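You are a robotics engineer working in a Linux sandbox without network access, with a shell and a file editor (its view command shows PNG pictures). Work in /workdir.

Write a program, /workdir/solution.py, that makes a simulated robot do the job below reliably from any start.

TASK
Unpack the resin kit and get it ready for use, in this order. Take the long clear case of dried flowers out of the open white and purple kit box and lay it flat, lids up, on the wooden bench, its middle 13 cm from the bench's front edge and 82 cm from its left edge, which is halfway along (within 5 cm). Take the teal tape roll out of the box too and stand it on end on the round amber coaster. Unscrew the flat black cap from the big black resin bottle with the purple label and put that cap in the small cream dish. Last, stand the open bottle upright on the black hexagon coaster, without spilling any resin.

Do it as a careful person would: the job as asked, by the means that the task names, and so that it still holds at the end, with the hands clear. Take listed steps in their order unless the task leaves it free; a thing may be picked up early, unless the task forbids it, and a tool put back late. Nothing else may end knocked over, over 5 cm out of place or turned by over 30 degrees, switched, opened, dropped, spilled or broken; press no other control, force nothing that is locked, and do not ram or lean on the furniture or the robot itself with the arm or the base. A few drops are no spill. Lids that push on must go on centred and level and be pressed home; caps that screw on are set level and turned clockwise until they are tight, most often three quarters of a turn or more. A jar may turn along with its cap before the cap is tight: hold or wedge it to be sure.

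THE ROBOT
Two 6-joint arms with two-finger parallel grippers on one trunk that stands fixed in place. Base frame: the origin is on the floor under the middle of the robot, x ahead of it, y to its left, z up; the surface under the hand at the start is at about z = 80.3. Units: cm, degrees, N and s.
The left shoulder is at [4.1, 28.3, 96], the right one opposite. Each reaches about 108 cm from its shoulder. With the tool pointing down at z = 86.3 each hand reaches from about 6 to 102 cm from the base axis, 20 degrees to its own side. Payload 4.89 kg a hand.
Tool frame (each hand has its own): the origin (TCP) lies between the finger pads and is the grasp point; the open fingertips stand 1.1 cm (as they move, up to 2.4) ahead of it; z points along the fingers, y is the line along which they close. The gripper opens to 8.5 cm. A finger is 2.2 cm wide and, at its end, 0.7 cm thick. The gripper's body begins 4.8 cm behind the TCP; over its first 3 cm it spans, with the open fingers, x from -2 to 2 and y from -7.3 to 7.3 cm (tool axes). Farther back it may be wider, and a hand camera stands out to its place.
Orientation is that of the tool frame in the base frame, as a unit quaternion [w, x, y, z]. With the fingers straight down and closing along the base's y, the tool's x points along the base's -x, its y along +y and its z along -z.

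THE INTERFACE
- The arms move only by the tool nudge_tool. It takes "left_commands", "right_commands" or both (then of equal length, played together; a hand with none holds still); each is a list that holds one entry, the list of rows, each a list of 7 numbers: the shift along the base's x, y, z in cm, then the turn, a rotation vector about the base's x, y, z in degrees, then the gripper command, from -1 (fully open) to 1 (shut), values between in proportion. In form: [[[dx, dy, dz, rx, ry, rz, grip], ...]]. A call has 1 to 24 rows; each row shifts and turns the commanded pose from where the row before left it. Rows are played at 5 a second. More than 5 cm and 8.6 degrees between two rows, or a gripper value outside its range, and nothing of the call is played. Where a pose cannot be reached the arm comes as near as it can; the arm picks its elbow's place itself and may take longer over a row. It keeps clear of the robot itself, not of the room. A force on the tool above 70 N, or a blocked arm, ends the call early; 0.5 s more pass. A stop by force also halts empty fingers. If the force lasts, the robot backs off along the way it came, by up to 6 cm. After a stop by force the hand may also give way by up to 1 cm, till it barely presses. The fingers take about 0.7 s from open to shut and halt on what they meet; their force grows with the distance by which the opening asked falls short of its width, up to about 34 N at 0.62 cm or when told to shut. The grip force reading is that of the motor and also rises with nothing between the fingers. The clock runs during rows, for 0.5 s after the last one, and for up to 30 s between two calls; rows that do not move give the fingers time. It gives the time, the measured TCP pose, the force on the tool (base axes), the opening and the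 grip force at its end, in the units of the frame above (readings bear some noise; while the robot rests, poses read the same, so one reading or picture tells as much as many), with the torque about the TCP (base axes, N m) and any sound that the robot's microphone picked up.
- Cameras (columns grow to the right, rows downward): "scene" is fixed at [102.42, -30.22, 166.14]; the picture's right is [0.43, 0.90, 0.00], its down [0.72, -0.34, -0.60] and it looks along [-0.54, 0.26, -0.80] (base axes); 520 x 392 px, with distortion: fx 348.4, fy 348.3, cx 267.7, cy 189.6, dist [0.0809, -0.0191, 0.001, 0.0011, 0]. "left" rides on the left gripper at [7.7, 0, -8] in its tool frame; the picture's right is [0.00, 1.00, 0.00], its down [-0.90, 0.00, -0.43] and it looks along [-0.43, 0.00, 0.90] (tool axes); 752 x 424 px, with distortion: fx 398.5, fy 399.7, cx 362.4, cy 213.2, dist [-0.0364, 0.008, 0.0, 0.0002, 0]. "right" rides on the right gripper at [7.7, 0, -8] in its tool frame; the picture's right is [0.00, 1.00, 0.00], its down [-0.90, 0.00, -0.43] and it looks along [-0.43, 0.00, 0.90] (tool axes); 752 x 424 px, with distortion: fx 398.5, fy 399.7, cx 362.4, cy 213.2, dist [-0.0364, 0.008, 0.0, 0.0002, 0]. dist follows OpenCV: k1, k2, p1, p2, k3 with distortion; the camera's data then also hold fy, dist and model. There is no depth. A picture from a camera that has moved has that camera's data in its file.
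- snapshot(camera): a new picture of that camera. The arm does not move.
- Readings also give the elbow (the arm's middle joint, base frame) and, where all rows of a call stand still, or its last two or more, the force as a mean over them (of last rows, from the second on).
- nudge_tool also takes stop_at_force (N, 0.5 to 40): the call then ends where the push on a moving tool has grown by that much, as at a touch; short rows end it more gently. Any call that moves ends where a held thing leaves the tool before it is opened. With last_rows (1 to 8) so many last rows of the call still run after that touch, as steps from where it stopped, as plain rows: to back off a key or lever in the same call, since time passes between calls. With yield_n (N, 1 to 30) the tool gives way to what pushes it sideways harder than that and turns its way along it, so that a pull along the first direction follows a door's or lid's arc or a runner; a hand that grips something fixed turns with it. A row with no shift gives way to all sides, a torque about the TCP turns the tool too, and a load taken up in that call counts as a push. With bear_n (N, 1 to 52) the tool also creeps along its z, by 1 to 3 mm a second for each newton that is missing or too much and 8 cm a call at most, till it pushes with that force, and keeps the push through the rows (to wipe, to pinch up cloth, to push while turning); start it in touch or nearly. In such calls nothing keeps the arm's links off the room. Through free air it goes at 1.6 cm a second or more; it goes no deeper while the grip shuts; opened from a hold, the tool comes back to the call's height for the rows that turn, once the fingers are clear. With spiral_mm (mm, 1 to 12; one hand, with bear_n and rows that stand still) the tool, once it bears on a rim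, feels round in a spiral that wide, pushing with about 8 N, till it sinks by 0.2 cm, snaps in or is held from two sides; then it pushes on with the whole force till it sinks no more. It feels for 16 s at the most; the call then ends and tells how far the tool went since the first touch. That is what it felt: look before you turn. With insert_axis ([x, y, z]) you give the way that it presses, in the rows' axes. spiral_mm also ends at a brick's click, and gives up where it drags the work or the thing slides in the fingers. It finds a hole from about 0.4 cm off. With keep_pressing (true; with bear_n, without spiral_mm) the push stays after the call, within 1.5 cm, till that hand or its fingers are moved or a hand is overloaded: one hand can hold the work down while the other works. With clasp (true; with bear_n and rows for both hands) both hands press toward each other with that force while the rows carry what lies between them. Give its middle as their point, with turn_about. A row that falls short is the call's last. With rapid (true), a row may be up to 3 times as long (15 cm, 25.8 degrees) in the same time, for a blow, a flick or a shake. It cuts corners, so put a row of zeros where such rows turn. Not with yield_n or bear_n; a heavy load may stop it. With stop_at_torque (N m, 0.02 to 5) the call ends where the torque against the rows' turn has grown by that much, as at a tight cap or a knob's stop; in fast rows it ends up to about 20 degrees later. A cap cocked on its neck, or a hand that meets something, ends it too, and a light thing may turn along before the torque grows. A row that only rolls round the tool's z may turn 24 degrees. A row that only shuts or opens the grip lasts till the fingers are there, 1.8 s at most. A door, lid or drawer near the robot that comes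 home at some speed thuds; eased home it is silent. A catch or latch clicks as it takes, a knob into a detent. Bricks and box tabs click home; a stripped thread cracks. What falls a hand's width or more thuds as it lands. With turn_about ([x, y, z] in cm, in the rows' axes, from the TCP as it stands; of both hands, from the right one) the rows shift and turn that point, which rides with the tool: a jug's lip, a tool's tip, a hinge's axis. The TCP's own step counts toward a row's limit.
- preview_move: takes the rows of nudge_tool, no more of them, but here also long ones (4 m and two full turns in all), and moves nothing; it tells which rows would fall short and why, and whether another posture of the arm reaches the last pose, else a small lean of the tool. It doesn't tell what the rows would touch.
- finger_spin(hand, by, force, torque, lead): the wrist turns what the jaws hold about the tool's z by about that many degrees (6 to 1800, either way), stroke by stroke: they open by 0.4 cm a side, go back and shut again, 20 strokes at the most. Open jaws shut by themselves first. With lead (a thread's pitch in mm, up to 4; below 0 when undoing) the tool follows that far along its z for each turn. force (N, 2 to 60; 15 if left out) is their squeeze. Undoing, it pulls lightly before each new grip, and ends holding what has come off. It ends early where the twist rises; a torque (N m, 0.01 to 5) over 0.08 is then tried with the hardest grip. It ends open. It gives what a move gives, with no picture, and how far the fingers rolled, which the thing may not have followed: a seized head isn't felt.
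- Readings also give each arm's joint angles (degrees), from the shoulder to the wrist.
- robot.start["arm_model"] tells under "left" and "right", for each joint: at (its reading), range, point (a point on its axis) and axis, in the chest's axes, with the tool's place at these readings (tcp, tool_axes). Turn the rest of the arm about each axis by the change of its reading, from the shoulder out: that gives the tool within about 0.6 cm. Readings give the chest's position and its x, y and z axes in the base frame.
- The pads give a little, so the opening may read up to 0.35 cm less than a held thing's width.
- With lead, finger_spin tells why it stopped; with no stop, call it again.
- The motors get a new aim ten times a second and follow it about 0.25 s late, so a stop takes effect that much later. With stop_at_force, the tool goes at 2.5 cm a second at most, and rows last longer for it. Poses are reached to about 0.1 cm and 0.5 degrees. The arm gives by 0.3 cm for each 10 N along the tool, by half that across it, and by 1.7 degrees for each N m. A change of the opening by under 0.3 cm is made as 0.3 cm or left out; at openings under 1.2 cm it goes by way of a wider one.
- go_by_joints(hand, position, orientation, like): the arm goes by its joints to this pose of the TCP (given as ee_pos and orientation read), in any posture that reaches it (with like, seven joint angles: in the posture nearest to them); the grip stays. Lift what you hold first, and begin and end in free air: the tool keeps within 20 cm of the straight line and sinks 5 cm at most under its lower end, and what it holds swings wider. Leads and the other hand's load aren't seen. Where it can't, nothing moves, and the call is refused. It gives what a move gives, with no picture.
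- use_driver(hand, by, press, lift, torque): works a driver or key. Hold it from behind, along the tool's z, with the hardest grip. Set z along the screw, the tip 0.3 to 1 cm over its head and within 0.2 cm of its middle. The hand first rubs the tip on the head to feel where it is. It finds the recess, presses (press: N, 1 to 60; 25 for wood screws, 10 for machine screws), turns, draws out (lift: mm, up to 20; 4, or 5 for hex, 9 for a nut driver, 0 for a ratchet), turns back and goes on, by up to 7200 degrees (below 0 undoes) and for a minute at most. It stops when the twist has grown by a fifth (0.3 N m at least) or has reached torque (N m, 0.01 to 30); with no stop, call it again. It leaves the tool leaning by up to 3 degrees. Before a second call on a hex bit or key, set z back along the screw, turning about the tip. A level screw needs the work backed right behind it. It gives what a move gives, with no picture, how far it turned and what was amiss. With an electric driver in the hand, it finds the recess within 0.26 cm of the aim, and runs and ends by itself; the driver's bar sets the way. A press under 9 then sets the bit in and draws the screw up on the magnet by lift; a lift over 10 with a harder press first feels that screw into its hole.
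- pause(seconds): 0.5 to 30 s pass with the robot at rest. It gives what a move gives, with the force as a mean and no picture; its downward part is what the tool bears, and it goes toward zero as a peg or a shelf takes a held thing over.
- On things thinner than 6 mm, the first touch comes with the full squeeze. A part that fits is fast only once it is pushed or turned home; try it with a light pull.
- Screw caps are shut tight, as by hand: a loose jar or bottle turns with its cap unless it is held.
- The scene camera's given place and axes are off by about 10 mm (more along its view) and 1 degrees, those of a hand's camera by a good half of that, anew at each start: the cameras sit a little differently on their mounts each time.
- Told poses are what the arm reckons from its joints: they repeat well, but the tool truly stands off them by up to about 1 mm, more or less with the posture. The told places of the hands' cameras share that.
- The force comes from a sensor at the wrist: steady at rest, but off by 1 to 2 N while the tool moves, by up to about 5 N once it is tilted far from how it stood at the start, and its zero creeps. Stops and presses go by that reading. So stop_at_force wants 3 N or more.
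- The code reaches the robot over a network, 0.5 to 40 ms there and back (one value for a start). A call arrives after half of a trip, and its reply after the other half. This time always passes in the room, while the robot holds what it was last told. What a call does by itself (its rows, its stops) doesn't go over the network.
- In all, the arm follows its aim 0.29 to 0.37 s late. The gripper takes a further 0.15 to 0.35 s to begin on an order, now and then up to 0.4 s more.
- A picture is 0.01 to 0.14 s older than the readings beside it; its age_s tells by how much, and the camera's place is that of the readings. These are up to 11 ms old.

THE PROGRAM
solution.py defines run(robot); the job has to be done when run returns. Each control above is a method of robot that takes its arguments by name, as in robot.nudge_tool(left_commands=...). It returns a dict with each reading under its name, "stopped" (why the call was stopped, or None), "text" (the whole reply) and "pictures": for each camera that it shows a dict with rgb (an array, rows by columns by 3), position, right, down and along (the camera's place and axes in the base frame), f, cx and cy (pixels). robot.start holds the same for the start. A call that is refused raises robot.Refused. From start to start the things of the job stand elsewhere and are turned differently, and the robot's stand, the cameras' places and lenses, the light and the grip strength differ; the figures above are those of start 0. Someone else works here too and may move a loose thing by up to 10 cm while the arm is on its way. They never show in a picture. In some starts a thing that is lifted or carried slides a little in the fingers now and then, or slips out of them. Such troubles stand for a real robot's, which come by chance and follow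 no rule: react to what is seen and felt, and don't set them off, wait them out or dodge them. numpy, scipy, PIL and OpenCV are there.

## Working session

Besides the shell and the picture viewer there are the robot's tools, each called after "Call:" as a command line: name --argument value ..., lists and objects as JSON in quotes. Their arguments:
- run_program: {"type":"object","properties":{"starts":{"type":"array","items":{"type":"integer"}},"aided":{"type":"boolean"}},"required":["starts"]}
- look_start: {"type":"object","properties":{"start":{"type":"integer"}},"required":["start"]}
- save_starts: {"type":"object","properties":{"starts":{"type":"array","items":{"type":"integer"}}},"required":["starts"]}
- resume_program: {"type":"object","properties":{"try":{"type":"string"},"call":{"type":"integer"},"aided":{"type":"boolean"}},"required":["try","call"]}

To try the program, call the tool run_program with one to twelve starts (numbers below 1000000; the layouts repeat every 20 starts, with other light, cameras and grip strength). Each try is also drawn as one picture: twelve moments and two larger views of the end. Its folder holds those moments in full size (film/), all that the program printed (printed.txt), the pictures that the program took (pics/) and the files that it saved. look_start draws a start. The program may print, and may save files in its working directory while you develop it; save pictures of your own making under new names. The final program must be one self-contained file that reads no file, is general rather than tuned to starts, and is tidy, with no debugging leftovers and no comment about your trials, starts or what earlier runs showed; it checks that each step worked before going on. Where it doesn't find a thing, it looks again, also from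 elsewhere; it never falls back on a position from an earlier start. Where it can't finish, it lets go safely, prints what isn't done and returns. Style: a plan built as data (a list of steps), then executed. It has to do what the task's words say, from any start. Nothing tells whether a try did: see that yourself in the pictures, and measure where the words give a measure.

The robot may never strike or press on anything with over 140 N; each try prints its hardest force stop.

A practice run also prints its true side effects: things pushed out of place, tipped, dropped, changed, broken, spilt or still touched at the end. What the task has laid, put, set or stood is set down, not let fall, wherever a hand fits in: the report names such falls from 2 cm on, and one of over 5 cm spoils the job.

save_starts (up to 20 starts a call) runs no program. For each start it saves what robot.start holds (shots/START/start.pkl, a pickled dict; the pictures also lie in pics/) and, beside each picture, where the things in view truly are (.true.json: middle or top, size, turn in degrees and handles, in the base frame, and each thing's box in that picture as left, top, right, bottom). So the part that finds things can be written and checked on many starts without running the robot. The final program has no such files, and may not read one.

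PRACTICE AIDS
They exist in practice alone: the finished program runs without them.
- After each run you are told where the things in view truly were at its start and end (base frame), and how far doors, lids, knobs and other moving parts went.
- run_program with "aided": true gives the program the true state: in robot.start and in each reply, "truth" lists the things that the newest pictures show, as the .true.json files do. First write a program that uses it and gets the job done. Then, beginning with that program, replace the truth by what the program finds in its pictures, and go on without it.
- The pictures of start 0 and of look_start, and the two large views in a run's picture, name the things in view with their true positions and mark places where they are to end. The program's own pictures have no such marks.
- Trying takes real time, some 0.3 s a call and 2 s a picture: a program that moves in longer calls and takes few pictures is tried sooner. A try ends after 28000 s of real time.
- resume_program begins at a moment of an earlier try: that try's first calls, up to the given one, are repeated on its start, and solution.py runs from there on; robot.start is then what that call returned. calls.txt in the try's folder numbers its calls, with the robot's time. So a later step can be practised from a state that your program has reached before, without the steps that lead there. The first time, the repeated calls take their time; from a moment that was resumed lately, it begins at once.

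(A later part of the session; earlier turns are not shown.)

View /workdir/view/a.png

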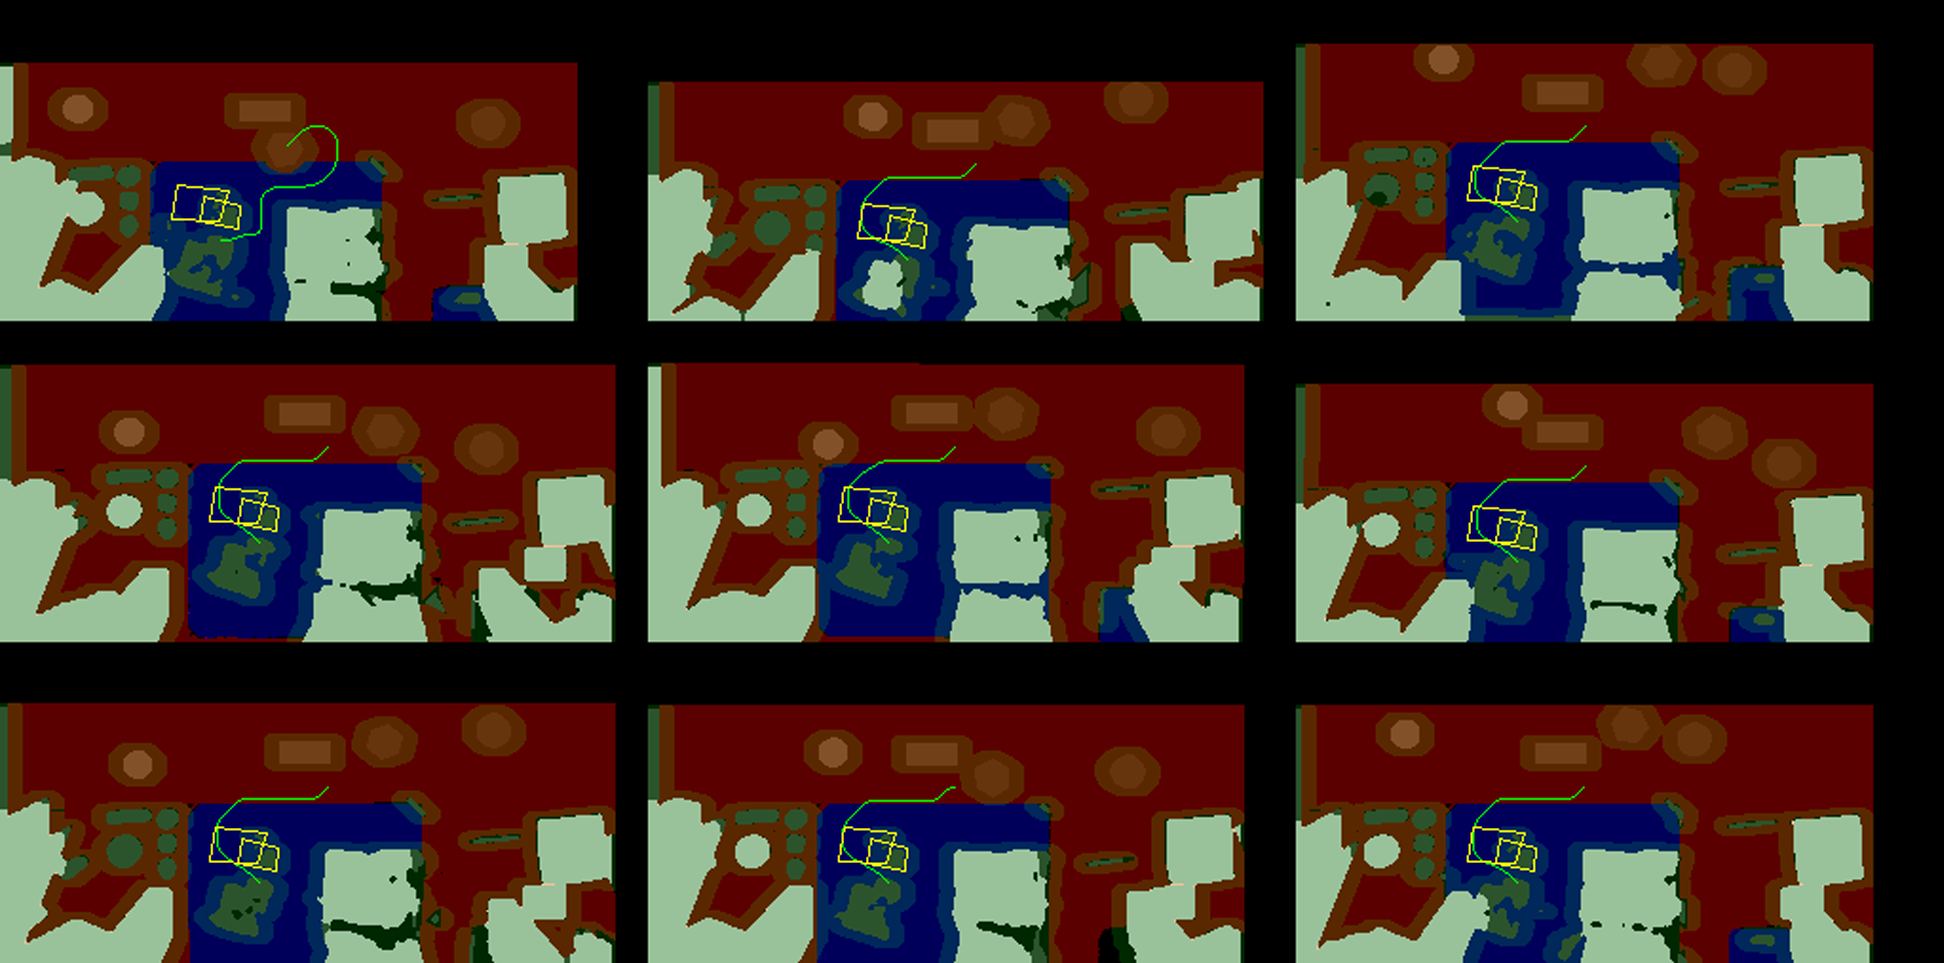

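```bash
cd /workdir; ls; wc -l p*.py; cat p1_geom.py
```

```text
aided1.py
aided2_body.py
base.py
dev.py
head1.py
kin.py
logfix.py
m.py
mont.py
mounts.pkl
p1_geom.py
p2_find.py
p3_map.py
p4_hand.py
pics
runs
shots
sn.py
solution.py
start0
t_b2.py
t_bench.py
t_c.py
t_cal.py
t_col.py
t_d.py
t_exp.py
t_find.py
t_map.py
t_occ.py
t_over.py
t_prof.py
t_route.py
tab.py
tri.py
view
  257 p1_geom.py
  251 p2_find.py
   72 p3_map.py
  128 p4_hand.py
  708 total
"""Unpack the resin kit: lay out the flower case and the tape roll, open the resin bottle and stand it on its coaster.

Lengths are in cm, angles in degrees and positions in the robot's base frame.
"""
from dataclasses import dataclass
from itertools import combinations
from typing import Callable

import cv2
import numpy as np
from scipy.ndimage import label, uniform_filter1d
from scipy.optimize import least_squares, minimize
from scipy.sparse import coo_matrix
from scipy.sparse.csgraph import dijkstra
from scipy.spatial.transform import Rotation

UP = np.array([0.0, 0.0, 1.0])
TOOL_DOWN = np.diag([-1.0, 1.0, -1.0])
CAMERA_AT = np.array([7.7, 0.0, -8.0])
CAMERA_LEAN = 25.5
FULL_OPENING = 8.5
BENCH_Z = 80.0
SAFE_Z = 97.0


class Setback(Exception):
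    """Something did not go as planned; the step may be tried again."""


# ---------------------------------------------------------------- geometry

def turn(axis, degrees):
    """Rotation matrix about the base's x, y or z axis."""
    c, s = np.cos(np.radians(degrees)), np.sin(np.radians(degrees))
    return np.array({"x": [[1, 0, 0], [0, c, -s], [0, s, c]],
                     "y": [[c, 0, s], [0, 1, 0], [-s, 0, c]],
                     "z": [[c, -s, 0], [s, c, 0], [0, 0, 1]]}[axis])


def pointing_down(yaw=0.0, pitch=0.0):
    """Tool axes with the camera looking towards yaw; a negative pitch swings the fingers that way too."""
    return turn("z", yaw) @ turn("y", pitch) @ TOOL_DOWN


def heading(yaw):
    return turn("z", yaw)[:, 0]


def bearing(vector):
    return float(np.degrees(np.arctan2(vector[1], vector[0])))


def nearest_angle(angle, to, period=180.0):
    return (angle - to + period / 2) % period - period / 2 + to


def at_height(point, z):
    return np.array([point[0], point[1], z], float)


def gap(a, b):
    """Horizontal distance."""
    return float(np.hypot(a[0] - b[0], a[1] - b[1]))


def fingertip_lead(opening):
    """How far the fingertips stand ahead of the TCP: they swing forward on 5.7 cm links as they close."""
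    return 5.715 * np.sqrt(1 - (opening / 11.43 - 0.096) ** 2) - 3.255


def ring(a, b, z, n=24):
    t = np.linspace(0, 2 * np.pi, n, endpoint=False)
    return np.stack([a * np.cos(t), b * np.sin(t), np.full(n, float(z))], 1)


def rectangle(x_from, x_to, y_from, y_to):
    return np.array([(x_from, y_from, 0), (x_to, y_from, 0), (x_to, y_to, 0), (x_from, y_to, 0)], float)


def placed(points, pose):
    """Points of a thing's own frame in the base frame; a pose is x, y, the height of the foot, and yaw."""
    return points @ turn("z", pose[3]).T + pose[:3]


def lengths_along(path):
    return np.r_[0, np.cumsum(np.linalg.norm(np.diff(path, axis=0), axis=1))]


def resample(path, count):
    """So many evenly spaced points along a path, its start left out."""
    lengths = lengths_along(path)
    return np.stack([np.interp(np.linspace(0, lengths[-1], count + 1)[1:], lengths, c) for c in path.T], 1)


def sample(image, pixels):
    """Bilinear samples of an image at an (n, 2) array of pixels."""
    px = np.asarray(pixels, np.float32)
    return cv2.remap(image, px[None, :, 0], px[None, :, 1], cv2.INTER_LINEAR)[0]


@dataclass(frozen=True)
class Grid:
    """A horizontal raster: rows run along x, columns along y."""
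    corner: tuple
    shape: tuple
    cell: float

    @staticmethod
    def around(centre, half_x, half_y, cell):
        shape = (2 * int(half_x / cell) + 1, 2 * int(half_y / cell) + 1)
        return Grid((centre[0] - shape[0] // 2 * cell, centre[1] - shape[1] // 2 * cell), shape, cell)

    def place(self, row, column, z=0.0):
        x, y = self.corner[0] + row * self.cell, self.corner[1] + column * self.cell
        return np.stack([x, y, np.full(np.shape(x), float(z))], -1)

    def index(self, points):
        """Rows and columns of the cells nearest to the points."""
        cells = np.rint((np.asarray(points)[..., :2] - self.corner) / self.cell).astype(int)
        cells = np.clip(cells, 0, np.array(self.shape) - 1)
        return cells[..., 0], cells[..., 1]

    def points(self, z=0.0):
        return self.place(*np.indices(self.shape), z)

    def covered(self, points):
        """The mask of the cells under the points' convex hull."""
        rows, columns = self.index(points)
        hull = cv2.convexHull(np.c_[columns, rows].astype(np.int32))
        return cv2.fillConvexPoly(np.zeros(self.shape, np.uint8), hull, 1) > 0


# ---------------------------------------------------------------- pictures

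class Shot:
    """A hand camera's picture with its geometry and the mask of what the fingers leave visible."""

    def __init__(self, picture, opening, mount=np.zeros(6), wood=None):
        self.rgb = np.ascontiguousarray(picture["rgb"])
        self.wood, self._tones = wood, {}
        self.focal = np.array([picture["f"], picture.get("fy", picture["f"])], float)
        self.centre = np.array([picture["cx"], picture["cy"]], float)
        self.dist = np.array(picture.get("dist", np.zeros(5)), float)
        self.told_position = np.array(picture["position"], float)
        axes = np.array([picture["right"], picture["down"], picture["along"]], float).T
        self.told_axes = Rotation.from_matrix(axes).as_matrix()
        self.set_mount(mount)
        self.clear = self._clear_of_fingers(opening, mount)

    def set_mount(self, mount):
        """Correct the told pose by the mount's shift and turn, both in the camera's own axes."""
        self.position = self.told_position + self.told_axes @ mount[:3]
        self.axes = self.told_axes @ Rotation.from_rotvec(mount[3:], degrees=True).as_matrix()

    def _clear_of_fingers(self, opening, mount):
        tool_axes = self.told_axes @ np.array([[0, 1, 0], [-0.903, 0, -0.43], [-0.43, 0, 0.903]])
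        tip, inner = fingertip_lead(opening), opening / 2
        pad = [(x, inner + y, tip + z) for x in (-1.2, 1.2) for y in (-0.1, 0.9) for z in (0.1, -5.0)]
        link = [(x, inner + y, tip + z) for x in (-1.5, 1.7) for y, z in ((0, -3.4), (2.4, -2.6), (5, -6.5), (-1, -6.5))]
        clear = np.ones(self.rgb.shape[:2], np.uint8)
        for side in (1, -1):
            for part in (pad, link):
                points = self.told_position + (np.array(part) * [1, side, 1] - CAMERA_AT) @ tool_axes.T
                cv2.fillConvexPoly(clear, cv2.convexHull(self.project(points).astype(np.int32)), 0)
        margin = 9 if np.any(mount) else 51
        clear[[0, -1]] = clear[:, [0, -1]] = 1
        clear = cv2.erode(clear, np.ones((margin, margin), np.uint8))
        clear[[0, -1]] = clear[:, [0, -1]] = 0
        return clear.astype(np.float32)

    def hide(self, points):
        """Leave out the part of the picture that these points span."""
        hull = cv2.convexHull(self.project(points).astype(np.int32))
        cv2.fillConvexPoly(self.clear, hull, 0)
        cv2.polylines(self.clear, [hull], True, 0, 12)

    def log_colour(self):
        return np.log(cv2.GaussianBlur(self.rgb.astype(np.float32), (0, 0), 0.7) + 10)

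    def tone(self, looks, sift=None):
        """A map of how much each pixel has a colour, judged by lightness, warmth and greenness against the wood."""
        if looks not in self._tones:
            r, g, b = cv2.split(self.log_colour() - self.wood)
            tone = looks((r + g + b) / 3, r - b, g - (r + b) / 2).astype(np.float32)
            distance = (self.position[2] - BENCH_Z - 2) / max(-self.axes[2, 2], 0.5)
            self._tones[looks] = sift(tone, self.focal[0] / max(distance, 8)) if sift else tone
        return self._tones[looks]

    def project(self, points):
        local = (np.asarray(points, float) - self.position) @ self.axes
        flat = np.clip(local[..., :2] / np.maximum(local[..., 2:], 0.5), -2.0, 2.0)
        x, y = flat[..., 0], flat[..., 1]
        k1, k2, p1, p2, k3 = self.dist
        r2 = np.minimum(x * x + y * y, 2.0)
        radial = 1 + r2 * (k1 + r2 * (k2 + r2 * k3))
        bent = np.stack([x * radial + 2 * p1 * x * y + p2 * (r2 + 2 * x * x),
                         y * radial + 2 * p2 * x * y + p1 * (r2 + 2 * y * y)], -1)
        return bent * self.focal + self.centre

    def local_rays(self, pixels):
        """Unit rays through the pixels, in the camera's own axes."""
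        bent = (np.asarray(pixels, float).reshape(-1, 1, 2) - self.centre) / self.focal
        rays = np.c_[cv2.undistortPoints(bent, np.eye(3), self.dist)[:, 0], np.ones(len(bent))]
        return rays / np.linalg.norm(rays, axis=1, keepdims=True)

    def plan_view(self, image, grid, z):
        """The image laid onto the level plane at z, and where that is valid."""
        px = self.project(grid.points(z)).astype(np.float32)
        valid = cv2.remap(self.clear, px[..., 0], px[..., 1], cv2.INTER_LINEAR) > 0.99
        return cv2.remap(image, px[..., 0], px[..., 1], cv2.INTER_LINEAR), valid


def closest_approach(origin_a, ray_a, origin_b, ray_b):
    """For pairs of rays: the signed distance by which they miss each other, and the point between them."""
    normal = np.cross(ray_a, ray_b)
    size = np.linalg.norm(normal, axis=1) + 1e-9
    between = origin_b - origin_a
    reach = np.sum(np.cross(between, ray_b) * normal, 1) / size ** 2
    miss = np.sum(between * normal, 1) / size
    return miss, origin_a + reach[:, None] * ray_a + (miss / size / 2)[:, None] * normal


def calibrate(shots):
    """The correction of the camera's mount that makes rays to the same detail meet, or None if too few do."""
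    sift = cv2.SIFT_create(nfeatures=2500, contrastThreshold=0.015)
    features = []
    for shot in shots:
        grey = cv2.cvtColor(shot.rgb, cv2.COLOR_RGB2GRAY)
        keys, descriptors = sift.detectAndCompute(grey, shot.clear.astype(np.uint8))
        if len(keys) > 10:
            features.append((shot, shot.local_rays([k.pt for k in keys]), descriptors))
    pairs = []
    for (a, rays_a, marks_a), (b, rays_b, marks_b) in combinations(features, 2):
        found = [(m.queryIdx, m.trainIdx) for m, n in cv2.BFMatcher().knnMatch(marks_a, marks_b, k=2)
                 if m.distance < 0.75 * n.distance]
        if found:
            i, j = np.array(found).T
            pairs.append((a, rays_a[i], b, rays_b[j]))
    if not pairs:
        return None

    def meet(mount):
        for shot in shots:
            shot.set_mount(mount)
        met = [closest_approach(a.position, rays_a @ a.axes.T, b.position, rays_b @ b.axes.T)
               for a, rays_a, b, rays_b in pairs]
        return np.concatenate([m[0] for m in met]), np.concatenate([m[1] for m in met])

    mount = np.zeros(6)
    for tolerance in (2.5, 0.6, 0.2):
        miss, points = meet(mount)
        keep = (np.abs(miss) < tolerance) & (np.abs(points[:, 2] - BENCH_Z - 5) < 9)
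        if keep.sum() < 40:
            return None
        mount = least_squares(lambda m: np.r_[meet(m)[0][keep], 0.05 * m], mount,
                              loss="cauchy", f_scale=tolerance / 4).x
    return mount
```

```bash
cd /workdir; cat p2_find.py
```

```text
# ---------------------------------------------------------------- finding things

def ramp(value, zero, one):
    return np.clip((value - zero) / (one - zero), 0.0, 1.0)


def blur(image, sigma):
    return cv2.GaussianBlur(image.astype(np.float32), (0, 0), sigma)


def looks_amber(light, warmth, green):
    return ramp(warmth, 0.05, 0.5)


def looks_slate(light, warmth, green):
    return (ramp(warmth, -0.1, -0.45) + ramp(light, 0.0, -1.4)) / 2 * ramp(light, 0.3, 0.0)


def looks_cream(light, warmth, green):
    return ramp(warmth, -0.03, -0.3) * ramp(light, -0.6, 0.2)


def looks_teal(light, warmth, green):
    return ramp(2 * green - warmth, 0.55, 1.1) * ramp(green, 0.0, 0.08)


def looks_black(light, warmth, green):
    return ramp(light, -0.1, -1.7)


def looks_flowery(light, warmth, green):
    return (np.abs(green) + 0.5 * np.maximum(np.abs(warmth + 0.22) - 0.25, 0)) * ramp(light, -1.0, -0.4)


def looks_wooden(light, warmth, green):
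    return ramp(np.abs(warmth), 0.3, 0.15) * ramp(np.abs(green), 0.12, 0.06) * ramp(light, -0.9, -0.6)


def looks_like_mat(light, warmth, green):
    return ramp(np.abs(warmth + 0.43), 0.25, 0.15) * ramp(np.abs(green), 0.1, 0.05) * ramp(light, 0.25, 0.0)


def small_spots(tone, pixels_per_cm):
    spots = cv2.morphologyEx(blur(tone, 0.1 * pixels_per_cm), cv2.MORPH_TOPHAT, np.ones((int(2 * pixels_per_cm) | 1,) * 2))
    return blur(np.sqrt(ramp(spots, 0.01, 0.2)), 0.15 * pixels_per_cm)


def unlined(tone, pixels_per_cm):
    """Tone down what is crossed by lines, as the cutting mat is."""
    disc = cv2.getStructuringElement(cv2.MORPH_ELLIPSE, (int(3.2 * pixels_per_cm) | 1,) * 2)
    return (tone + cv2.morphologyEx(tone, cv2.MORPH_OPEN, disc)) / 2


class Shape:
    """A thing that is known by its colour and by the outline of its convex parts."""

    def __init__(self, name, looks, parts, level, footprint, sure, period=0, glossy_below=0.0, sift=None):
        self.name, self.looks, self.parts, self.level, self.period = name, looks, parts, level, period
        self.sure, self.sift = sure, sift
        self.body = np.concatenate(parts)
        self.height = float(self.body[:, 2].max())
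        self.tops = [part[part[:, 2] >= glossy_below] for part in parts]
        self.radius = float(np.linalg.norm(footprint[:, :2], axis=1).max())
        outward = footprint / np.linalg.norm(footprint, axis=1, keepdims=True)
        self.inner, self.outer = footprint - 0.5 * outward, footprint + 0.7 * outward

    def probes(self, pose, shot, reach):
        """Pairs of pixels just inside and just outside the outline.

        Seen steeply, glossy walls mirror their surroundings, so then only the top counts.
        """
        sight = pose[:3] + self.level * UP - shot.position
        parts = self.tops if np.hypot(*sight[:2]) < 0.55 * abs(sight[2]) else self.parts
        hulls = [cv2.convexHull(shot.project(placed(part, pose)).astype(np.float32))[:, 0] for part in parts]
        step = max(2.0, reach * shot.focal[0] / np.linalg.norm(sight))
        inner, outer = [], []
        for hull in hulls:
            sides = np.roll(hull, -1, 0) - hull
            lengths = np.linalg.norm(sides, axis=1) + 1e-9
            ends = np.cumsum(lengths)
            at = np.arange(0.5, 120 if hull is hulls[0] else 40)
            at *= ends[-1] / len(at)
            k = np.searchsorted(ends, at)
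            along = sides[k] / lengths[k, None]
            points = hull[k] + along * (at - ends[k] + lengths[k])[:, None]
            keep = np.ones(len(points), bool)
            for other in hulls:
                if other is not hull:
                    edge, offset = np.roll(other, -1, 0) - other, points[:, None] - other
                    keep &= (edge[:, 0] * offset[..., 1] < edge[:, 1] * offset[..., 0]).any(1)
            normals = along[keep, ::-1] * [1, -1]
            for distance in (step / 2, step):
                inner.append(points[keep] - distance * normals)
                outer.append(points[keep] + distance * normals)
        return np.concatenate(inner), np.concatenate(outer)

    def rivals(self, pose):
        """The pose, and others that a fit may mistake for it."""
        return [pose + [0, 0, 0, yaw] for yaw in ((0, -30, 30, 90) if self.period == 180 else (0,))]

    def contrast(self, inner, outer):
        return np.tanh(6 * (inner - outer))

    def likeness(self, shot):
        return shot.tone(self.looks, self.sift)


class FlowerCase(Shape):
    """The clear case shows best by its two rows of six flowers, each ringed by colourless walls."""

    def __init__(self):
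        plan = rectangle(-6.5, 6.5, -2.65, 2.65)
        super().__init__("flower case", looks_flowery, [np.r_[plan, plan + 1.1 * UP]], 0.4, plan, 0.45, 180,
                         sift=small_spots)
        flowers = np.array([(2.13 * (i - 2.5), side, 0) for i in range(6) for side in (-1.42, 1.42)])
        around = ring(1.065, 1.2, 0, 8)
        self.inner = (flowers[:, None] + 0.25 * around).reshape(-1, 3)
        self.outer = (flowers[:, None] + around).reshape(-1, 3)

    def probes(self, pose, shot, reach):
        return [shot.project(placed(points + self.level * UP, pose)) for points in (self.inner, self.outer)]

    def rivals(self, pose):
        return [np.r_[placed(np.array([2.13 * shift, 0, 0]), pose), pose[3]] for shift in (0, -1, 1, -2, 2)]

    def contrast(self, inner, outer):
        walls = np.sort(outer.reshape(12, -1), axis=1)[:, -3:].mean(1)
        return np.repeat(np.tanh(4 * (inner.reshape(12, -1).mean(1) - walls)), len(inner) // 12)


def stack(*rings):
    return np.concatenate([ring(*r) for r in rings])


def lying(radius, length):
    """A cylinder on its side, its axis along x."""
    return (stack((radius, radius, -length / 2), (radius, radius, length / 2)) @ turn("y", 90)) + radius * UP


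CASE = FlowerCase()
TAPE = Shape("tape roll", looks_teal, [stack((2.22, 2.22, 0), (2.22, 2.22, 4.75))], 3.5, ring(2.4, 2.4, 0), 0.42)
AMBER = Shape("amber coaster", looks_amber, [stack((4.3, 4.3, 0), (4.3, 4.3, 0.6))], 0.5, ring(4.3, 4.3, 0), 0.4)
HEXAGON = Shape("hexagon coaster", looks_slate, [stack((4.8, 4.8, 0, 6), (4.8, 4.8, 0.6, 6))],
                0.5, ring(4.4, 4.4, 0), 0.53, period=60, sift=unlined)
DISH = Shape("cream dish", looks_cream, [stack((2.0, 2.0, 0), (3.6, 3.6, 1.9, 48))], 1.9, ring(3.6, 3.6, 0), 0.66)
BOTTLE_BODY = stack((3.85, 1.8, 0), (3.92, 1.85, 0.4), (3.92, 1.85, 8.35), (3.68, 1.8, 9.15), (2.9, 1.53, 9.45),
                    (1.4, 1.3, 9.8))
BOTTLE = Shape("resin bottle", looks_black, [BOTTLE_BODY, stack((1.25, 1.25, 10), (1.25, 1.25, 12.1))],
               8.0, ring(4.2, 2.4, 0), 0.55, period=180, glossy_below=6.0)
OPEN_BOTTLE = Shape("open bottle", looks_black, [BOTTLE_BODY, stack((1.05, 1.05, 10), (1.05, 1.05, 11.3))],
                    8.0, ring(4.2, 2.4, 0), 0.55, period=180, glossy_below=6.0)
CAP = Shape("cap", looks_black, [stack((1.3, 1.3, 0), (1.3, 1.3, 2.1))], 1.8, ring(1.4, 1.4, 0), 0.5, glossy_below=2.0)


def agreement(shape, pose, shots, reach=0.0):
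    """From 0 to 1: how much of the shape's outline the pictures show at this pose."""
    total = weight = 0.0
    for shot in shots:
        pixels = np.concatenate(shape.probes(pose, shot, reach))
        inner, outer = sample(shape.likeness(shot), pixels).reshape(2, -1)
        visible = sample(shot.clear, pixels).reshape(2, -1).min(0)
        total += np.mean(shape.contrast(inner, outer) * visible)
        weight += visible.mean()
    return total / max(weight + 0.1, 0.6)


def refine(shape, pose, shots, reaches, free_height):
    free = [0, 1] + [2] * free_height + [3] * bool(shape.period)
    pose = np.array(pose, float)
    for reach in reaches:
        unit = np.diag([1, 1, 1, 15])[free] * reach
        best = minimize(lambda move: -agreement(shape, pose + move @ unit, shots, reach), np.zeros(len(free)),
                        method="Nelder-Mead", options={"initial_simplex": np.eye(len(free) + 1, len(free), -1),
                                                       "xatol": 0.08, "fatol": 0.01, "maxfev": 150})
        pose = pose + best.x @ unit
    return -best.fun, pose


def candidates(shape, shots, grid, foot, count):
    """The places where the shape's plan fits the pictures best."""
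    views = [shot.plan_view(shape.likeness(shot), grid, foot + shape.level) for shot in shots]
    plan = sum(view * valid for view, valid in views) / np.maximum(sum(valid for _, valid in views), 1)
    plan = cv2.GaussianBlur(plan.astype(np.float32), (0, 0), 0.8)
    stencil = Grid.around((0, 0), shape.radius + 1.5, shape.radius + 1.5, grid.cell)
    yaws = np.arange(0, max(shape.period, 1), 6 if shape is CASE else 15)
    fits = []
    for yaw in yaws:
        kernel = np.zeros(stencil.shape, np.float32)
        np.add.at(kernel, stencil.index(placed(shape.inner, [0, 0, 0, yaw])), 1)
        np.add.at(kernel, stencil.index(placed(shape.outer, [0, 0, 0, yaw])), -1)
        fits.append(cv2.filter2D(plan, -1, kernel))
    best, turned = np.max(fits, 0), yaws[np.argmax(fits, 0)]
    rows, columns = np.nonzero((best == cv2.dilate(best, np.ones((7, 7)))) & (best > 0))
    order = np.argsort(-best[rows, columns])[:count]
    return [np.r_[grid.place(r, c, foot), turned[r, c]] for r, c in zip(rows[order], columns[order])]


def locate(shape, shots, grid, feet, allowed=lambda pose: True):
    """The best (agreement, pose) of a shape within the grid; given several heights, the height is fitted too."""
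    free_height = len(feet) > 1

    def best_of(seeds, reaches, count):
        fits = [refine(shape, pose, shots, reaches, free_height) for pose in seeds]
        fits = [fit for fit in fits if min(feet) - 1 < fit[1][2] < max(feet) + 1.5 and allowed(fit[1])]
        return sorted(fits, key=lambda fit: -fit[0])[:count]

    seeds = [pose for foot in feet for pose in candidates(shape, shots, grid, foot, 10) if allowed(pose)]
    seeds.sort(key=lambda pose: -agreement(shape, pose, shots, 1.0))
    seeds = [pose for _, pose in best_of(seeds[:8], (1.0, 0.4), 2)]
    fits = best_of([rival for pose in seeds for rival in shape.rivals(pose)], (0.8, 0.35, 0.12), 1)
    return fits[0] if fits else (0.0, None)


def bench_corner(shots):
    """The pose of the bench's front left corner, its yaw pointing across the top, or None if it is not in view.

    Laid onto the plane of the top, two pictures agree on the bench and differ on the floor beyond it.
    """
    grid = Grid.around((35, 15), 30, 95, 0.25)
    views = [shot.plan_view(shot.log_colour().mean(2), grid, BENCH_Z) for shot in shots]
    details = [(blur(view, 1) - blur(view, 3), blur(valid, 4) > 0.98) for view, valid in views]
    votes = np.zeros(grid.shape)
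    for (a, valid_a), (b, valid_b) in combinations(details, 2):
        match = 2 * blur(a * b, 2) / (blur(a * a + b * b, 2) + 1e-9)
        votes += np.clip(match - 0.65, -0.3, 0.3) * (valid_a & valid_b)
    points, weights = grid.points()[votes != 0], votes[votes != 0]
    bins = np.arange(-100, 130, 0.25)
    best = (0.0, None)
    for yaw in np.arange(-15, 15.1, 0.5):
        local = points @ turn("z", yaw)
        tally = np.histogram2d(local[:, 0], local[:, 1], (bins, bins), weights=weights)[0]
        within = tally[::-1].cumsum(0)[::-1].cumsum(1)
        i, j = np.unravel_index(within.argmax(), within.shape)
        floor_seen = min(-tally[:i].sum(), -tally[:, j + 1:].sum()) > 50
        if floor_seen and within[i, j] > best[0]:
            best = within[i, j], np.r_[turn("z", yaw) @ [bins[i], bins[j + 1], BENCH_Z], yaw]
    if best[1] is None:
        return None
    corner = best[1]
    for across, along, turns in (([1, 0, 0], [0, -140, 0], np.arange(-1.5, 1.6, 0.25)), ([0, -1, 0], [25, 0, 0], [0])):
        line, across = np.linspace(0, 1, 200)[:, None] * along, np.array(across, float)

        def step_at(pose):
            inside, outside = (grid.index(placed(line + side * across, pose)) for side in (0.35, -0.35))
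            return abs(sum(np.sum((view[inside] - view[outside]) * valid[inside] * valid[outside]) for view, valid in views))

        corner = max((np.r_[placed(shift * across, corner), corner[3] + yaw]
                      for shift in np.arange(-3, 3, 0.125) for yaw in turns), key=step_at)
    return corner
```

```bash
cd /workdir; cat p3_map.py; cat p4_hand.py
```

```text
# ---------------------------------------------------------------- the bench from above

class BenchMap:
    """Where the bench is bare wood, bare cutting mat or cluttered, and the ways across it."""

    LOW_CLUTTER, TALL_CLUTTER = 2.0, 7.0

    def __init__(self, shots, corner, loose_things):
        grid = self.grid = Grid.around((62, -5), 42, 85, 0.5)

        def share(looks):
            views = [shot.plan_view(blur(shot.tone(looks), 1.5), grid, BENCH_Z) for shot in shots]
            seen = np.maximum(sum(valid for _, valid in views), 1)
            return (sum(view * valid for view, valid in views) / seen).astype(np.float32)

        def large(mask):
            labels, _ = label(mask)
            return mask & (np.bincount(labels.ravel())[labels] * grid.cell ** 2 > 100)

        wood, mat = share(looks_wooden), share(looks_like_mat)
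        for shape, pose in loose_things.items():
            under = grid.covered(placed(ring(shape.radius + 1.5, shape.radius + 1.5, 0), pose))
            wood[under], mat[under] = 1, 0
        self.wood, self.mat = large(wood > 0.5), large(cv2.medianBlur(mat, 3) > 0.5)
        bare = cv2.medianBlur(mat + wood * (blur(self.wood, 1) > 0.1), 3) > 0.5
        bulky = cv2.morphologyEx(np.uint8(~bare), cv2.MORPH_OPEN, np.ones((13, 13))) > 0
        self.clutter = np.where(blur(bulky, 2) > 0.1, self.TALL_CLUTTER, self.LOW_CLUTTER) * ~bare
        local = (grid.points(BENCH_Z) - corner[:3]) @ turn("z", corner[3])
        self.margin = np.minimum(local[..., 0], -local[..., 1])
        self.clutter[self.margin < 1] = 0

    def heights(self, things):
        """How high the clutter and the things, given as clouds of points, stand above the bench."""
        heights = self.clutter.copy()
        for points in things:
            heights = np.maximum(heights, self.grid.covered(points) * (points[:, 2].max() - BENCH_Z))
        return heights

    def swept(self, values, footprint):
        """For each place, the greatest value under the footprint if it stood there."""
        reach = np.abs(footprint[:, :2]).max() + 1
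        kernel = Grid.around((0, 0), reach, reach, self.grid.cell).covered(footprint)
        return cv2.dilate(values.astype(np.float32), np.uint8(kernel))

    def room(self, blocked):
        """The distance to the nearest blocked place; within one, minus the distance to get out."""
        outside, inside = (cv2.distanceTransform(np.uint8(mask), cv2.DIST_L2, 5) for mask in (~blocked, blocked))
        return (outside - inside) * self.grid.cell

    def ways_from(self, start, blocked):
        """The cost of the way from the start to each cell, keeping clear of things and edges, and its last step."""
        room = np.minimum(self.room(blocked), self.margin - 3)
        cost = (1 + 10 * np.exp(-np.maximum(room, 0) / 1.5) + 10 * np.maximum(-room, 0)).ravel()
        cells = np.arange(cost.size).reshape(self.grid.shape)
        links = [(cells[:-1], cells[1:], 1.0), (cells[:, :-1], cells[:, 1:], 1.0),
                 (cells[:-1, :-1], cells[1:, 1:], 1.41), (cells[:-1, 1:], cells[1:, :-1], 1.41)]
        a, b, length = (np.concatenate([np.broadcast_to(link[k], link[0].shape).ravel() for link in links])
                        for k in range(3))
        graph = coo_matrix((length * self.grid.cell * (cost[a] + cost[b]) / 2, (a, b)), (cost.size, cost.size))
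        costs, previous = dijkstra(graph, False, cells[self.grid.index(start)], return_predecessors=True)
        return costs.reshape(self.grid.shape), previous

    def route(self, start, goal, blocked):
        """A smooth path of points on z = 0 from the start to the goal."""
        _, previous = self.ways_from(goal, blocked)
        cells = [np.ravel_multi_index(self.grid.index(start), self.grid.shape)]
        while previous[cells[-1]] >= 0:
            cells.append(previous[cells[-1]])
        path = uniform_filter1d(self.grid.place(*np.unravel_index(cells, self.grid.shape)), 7, axis=0, mode="nearest")
        return np.vstack([at_height(start, 0), path[1:-1], at_height(goal, 0)])


# ---------------------------------------------------------------- the hands

@dataclass(frozen=True)
class Grasp:
    """How a thing is taken from above: its width, the opening, the TCP's height over its foot, how low it travels."""
    width: float
    opening: float
    height: float
    travel: float


GRASPS = {
    CASE: Grasp(5.3, 7.2, 0.25 + fingertip_lead(5.3), 2.5),
    TAPE: Grasp(4.5, 7.0, 3.6, 3.8),
    BOTTLE: Grasp(3.76, 7.0, 8.3, 1.7),
    OPEN_BOTTLE: Grasp(3.76, 7.0, 8.3, 1.7),
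    CAP: Grasp(2.75, 4.6, 0.2 + fingertip_lead(2.8), 2.8),
}


class Hand:
    """One arm with its gripper and camera. Its tool always has the axes pointing_down(yaw, pitch)."""

    def __init__(self, robot, side):
        self.robot, self.side = robot, side
        self.outward = 1 if side == "left" else -1
        self.shoulder = np.array([4.1, 28.3 * self.outward])
        self.reply, self.grip, self.yaw = robot.start, -1.0, 0.0
        self.mount, self.wood = np.zeros(6), None
        self.holding, self.unladen = None, 0.0

    @property
    def position(self):
        return np.array(self.reply[self.side + "_ee_pos"], float)

    @property
    def axes(self):
        return Rotation.from_quat(np.roll(self.reply[self.side + "_orientation"], -1)).as_matrix()

    @property
    def angles(self):
        """The measured yaw and pitch."""
        yaw = nearest_angle(bearing(self.axes[:, 1]) - 90, self.yaw, 360)
        fingers = self.axes[:, 2]
        return np.array([yaw, np.degrees(np.arctan2(-fingers @ heading(yaw), -fingers[2]))])

    @property
    def opening(self):
        return float(self.reply[self.side + "_width"])

    @property
    def force(self):
        return np.array(self.reply[self.side + "_wrist_force"], float)

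    def play(self, rows, **options):
        """Play rows of shifts and turns; tells whether they ran to their end."""
        rows = [[*map(float, row), self.grip] for row in rows]
        for first in range(0, len(rows), 24):
            self.reply = self.robot.nudge_tool(**{self.side + "_commands": [rows[first:first + 24]]}, **options)
            if self.holding and abs(self.opening - GRASPS[self.holding].width) > 0.7:
                raise Setback(f"the {self.holding.name} is not between the fingers")
            if self.reply["stopped"]:
                return False
        return True

    def move(self, path, yaw=None, pitch=None, step=4.0, rest=0, **options):
        """Go to a point or along several, turning evenly on the way, and stand still for so many rows."""
        path, start = np.vstack([self.position, path]), self.angles
        change = np.array([start[0] if yaw is None else yaw, start[1] if pitch is None else pitch]) - start
        askew = Rotation.from_matrix(self.axes @ pointing_down(*start).T).as_rotvec(degrees=True)
        count = int(max(lengths_along(path)[-1] / step, (np.linalg.norm(change) + np.linalg.norm(askew)) / 8)) + 1
        axes = [Rotation.from_rotvec((1 - share) * askew, degrees=True)
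                * Rotation.from_matrix(pointing_down(*(start + share * change))) for share in np.linspace(0, 1, count + 1)]
        shifts = np.diff(np.vstack([path[0], resample(path, count)]), axis=0)
        turns = [(b * a.inv()).as_rotvec(degrees=True) for a, b in zip(axes, axes[1:])]
        self.yaw = start[0] + change[0]
        return self.play(np.vstack([np.c_[shifts, turns], np.zeros((rest, 6))]), **options)

    def jaws(self, opening):
        self.grip = float(np.clip(1 - 2 * opening / FULL_OPENING, -1, 1))
        self.play(np.zeros((3, 6)))

    def rise(self, z):
        if self.position[2] < z - 0.5:
            self.move(at_height(self.position, z), step=2.5)

    def park(self):
        self.rise(SAFE_Z)
        self.move([40, 56 * self.outward, 112], 0, 0)

    def picture(self):
        return self.robot.snapshot(camera=self.side)["pictures"][self.side]

    def look(self):
        """A picture from where the hand is, with what it holds left out."""
        shot = Shot(self.picture(), self.opening, self.mount, self.wood)
        if self.holding:
            for slide in (0, 1.5):
                foot = self.position - (GRASPS[self.holding].height + slide) * UP
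                shot.hide(placed(self.holding.body * 1.08, np.r_[foot, self.yaw]))
        return shot

    def face(self, target, distance, yaw, lean):
        """Point the camera at the target from that distance, lean degrees off straight down."""
        self.rise(SAFE_Z)
        pitch = CAMERA_LEAN - lean
        sight = np.sin(np.radians(lean)) * heading(yaw) - np.cos(np.radians(lean)) * UP
        position = np.asarray(target[:3], float) - distance * sight - pointing_down(yaw, pitch) @ CAMERA_AT
        self.move(at_height(position, max(position[2], SAFE_Z)), yaw, pitch, rest=2)

    def shut_on(self, shape):
        self.holding = shape
        self.jaws(0)

    def touch_down(self):
        """Lower the hand until it, or what it holds, rests on something."""
        if self.move(at_height(self.position, BENCH_Z + 1.5), step=0.25, stop_at_force=4):
            raise Setback("nothing was felt under the hand")

    def release(self):
        """Ease the grip first, so that the thing settles between the pads, then open and rise clear of it."""
        shape, self.holding = self.holding, None
        self.jaws(GRASPS[shape].width + 0.6)
        if shape is not CAP:
            self.jaws(GRASPS[shape].opening)
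        self.rise(SAFE_Z)
```

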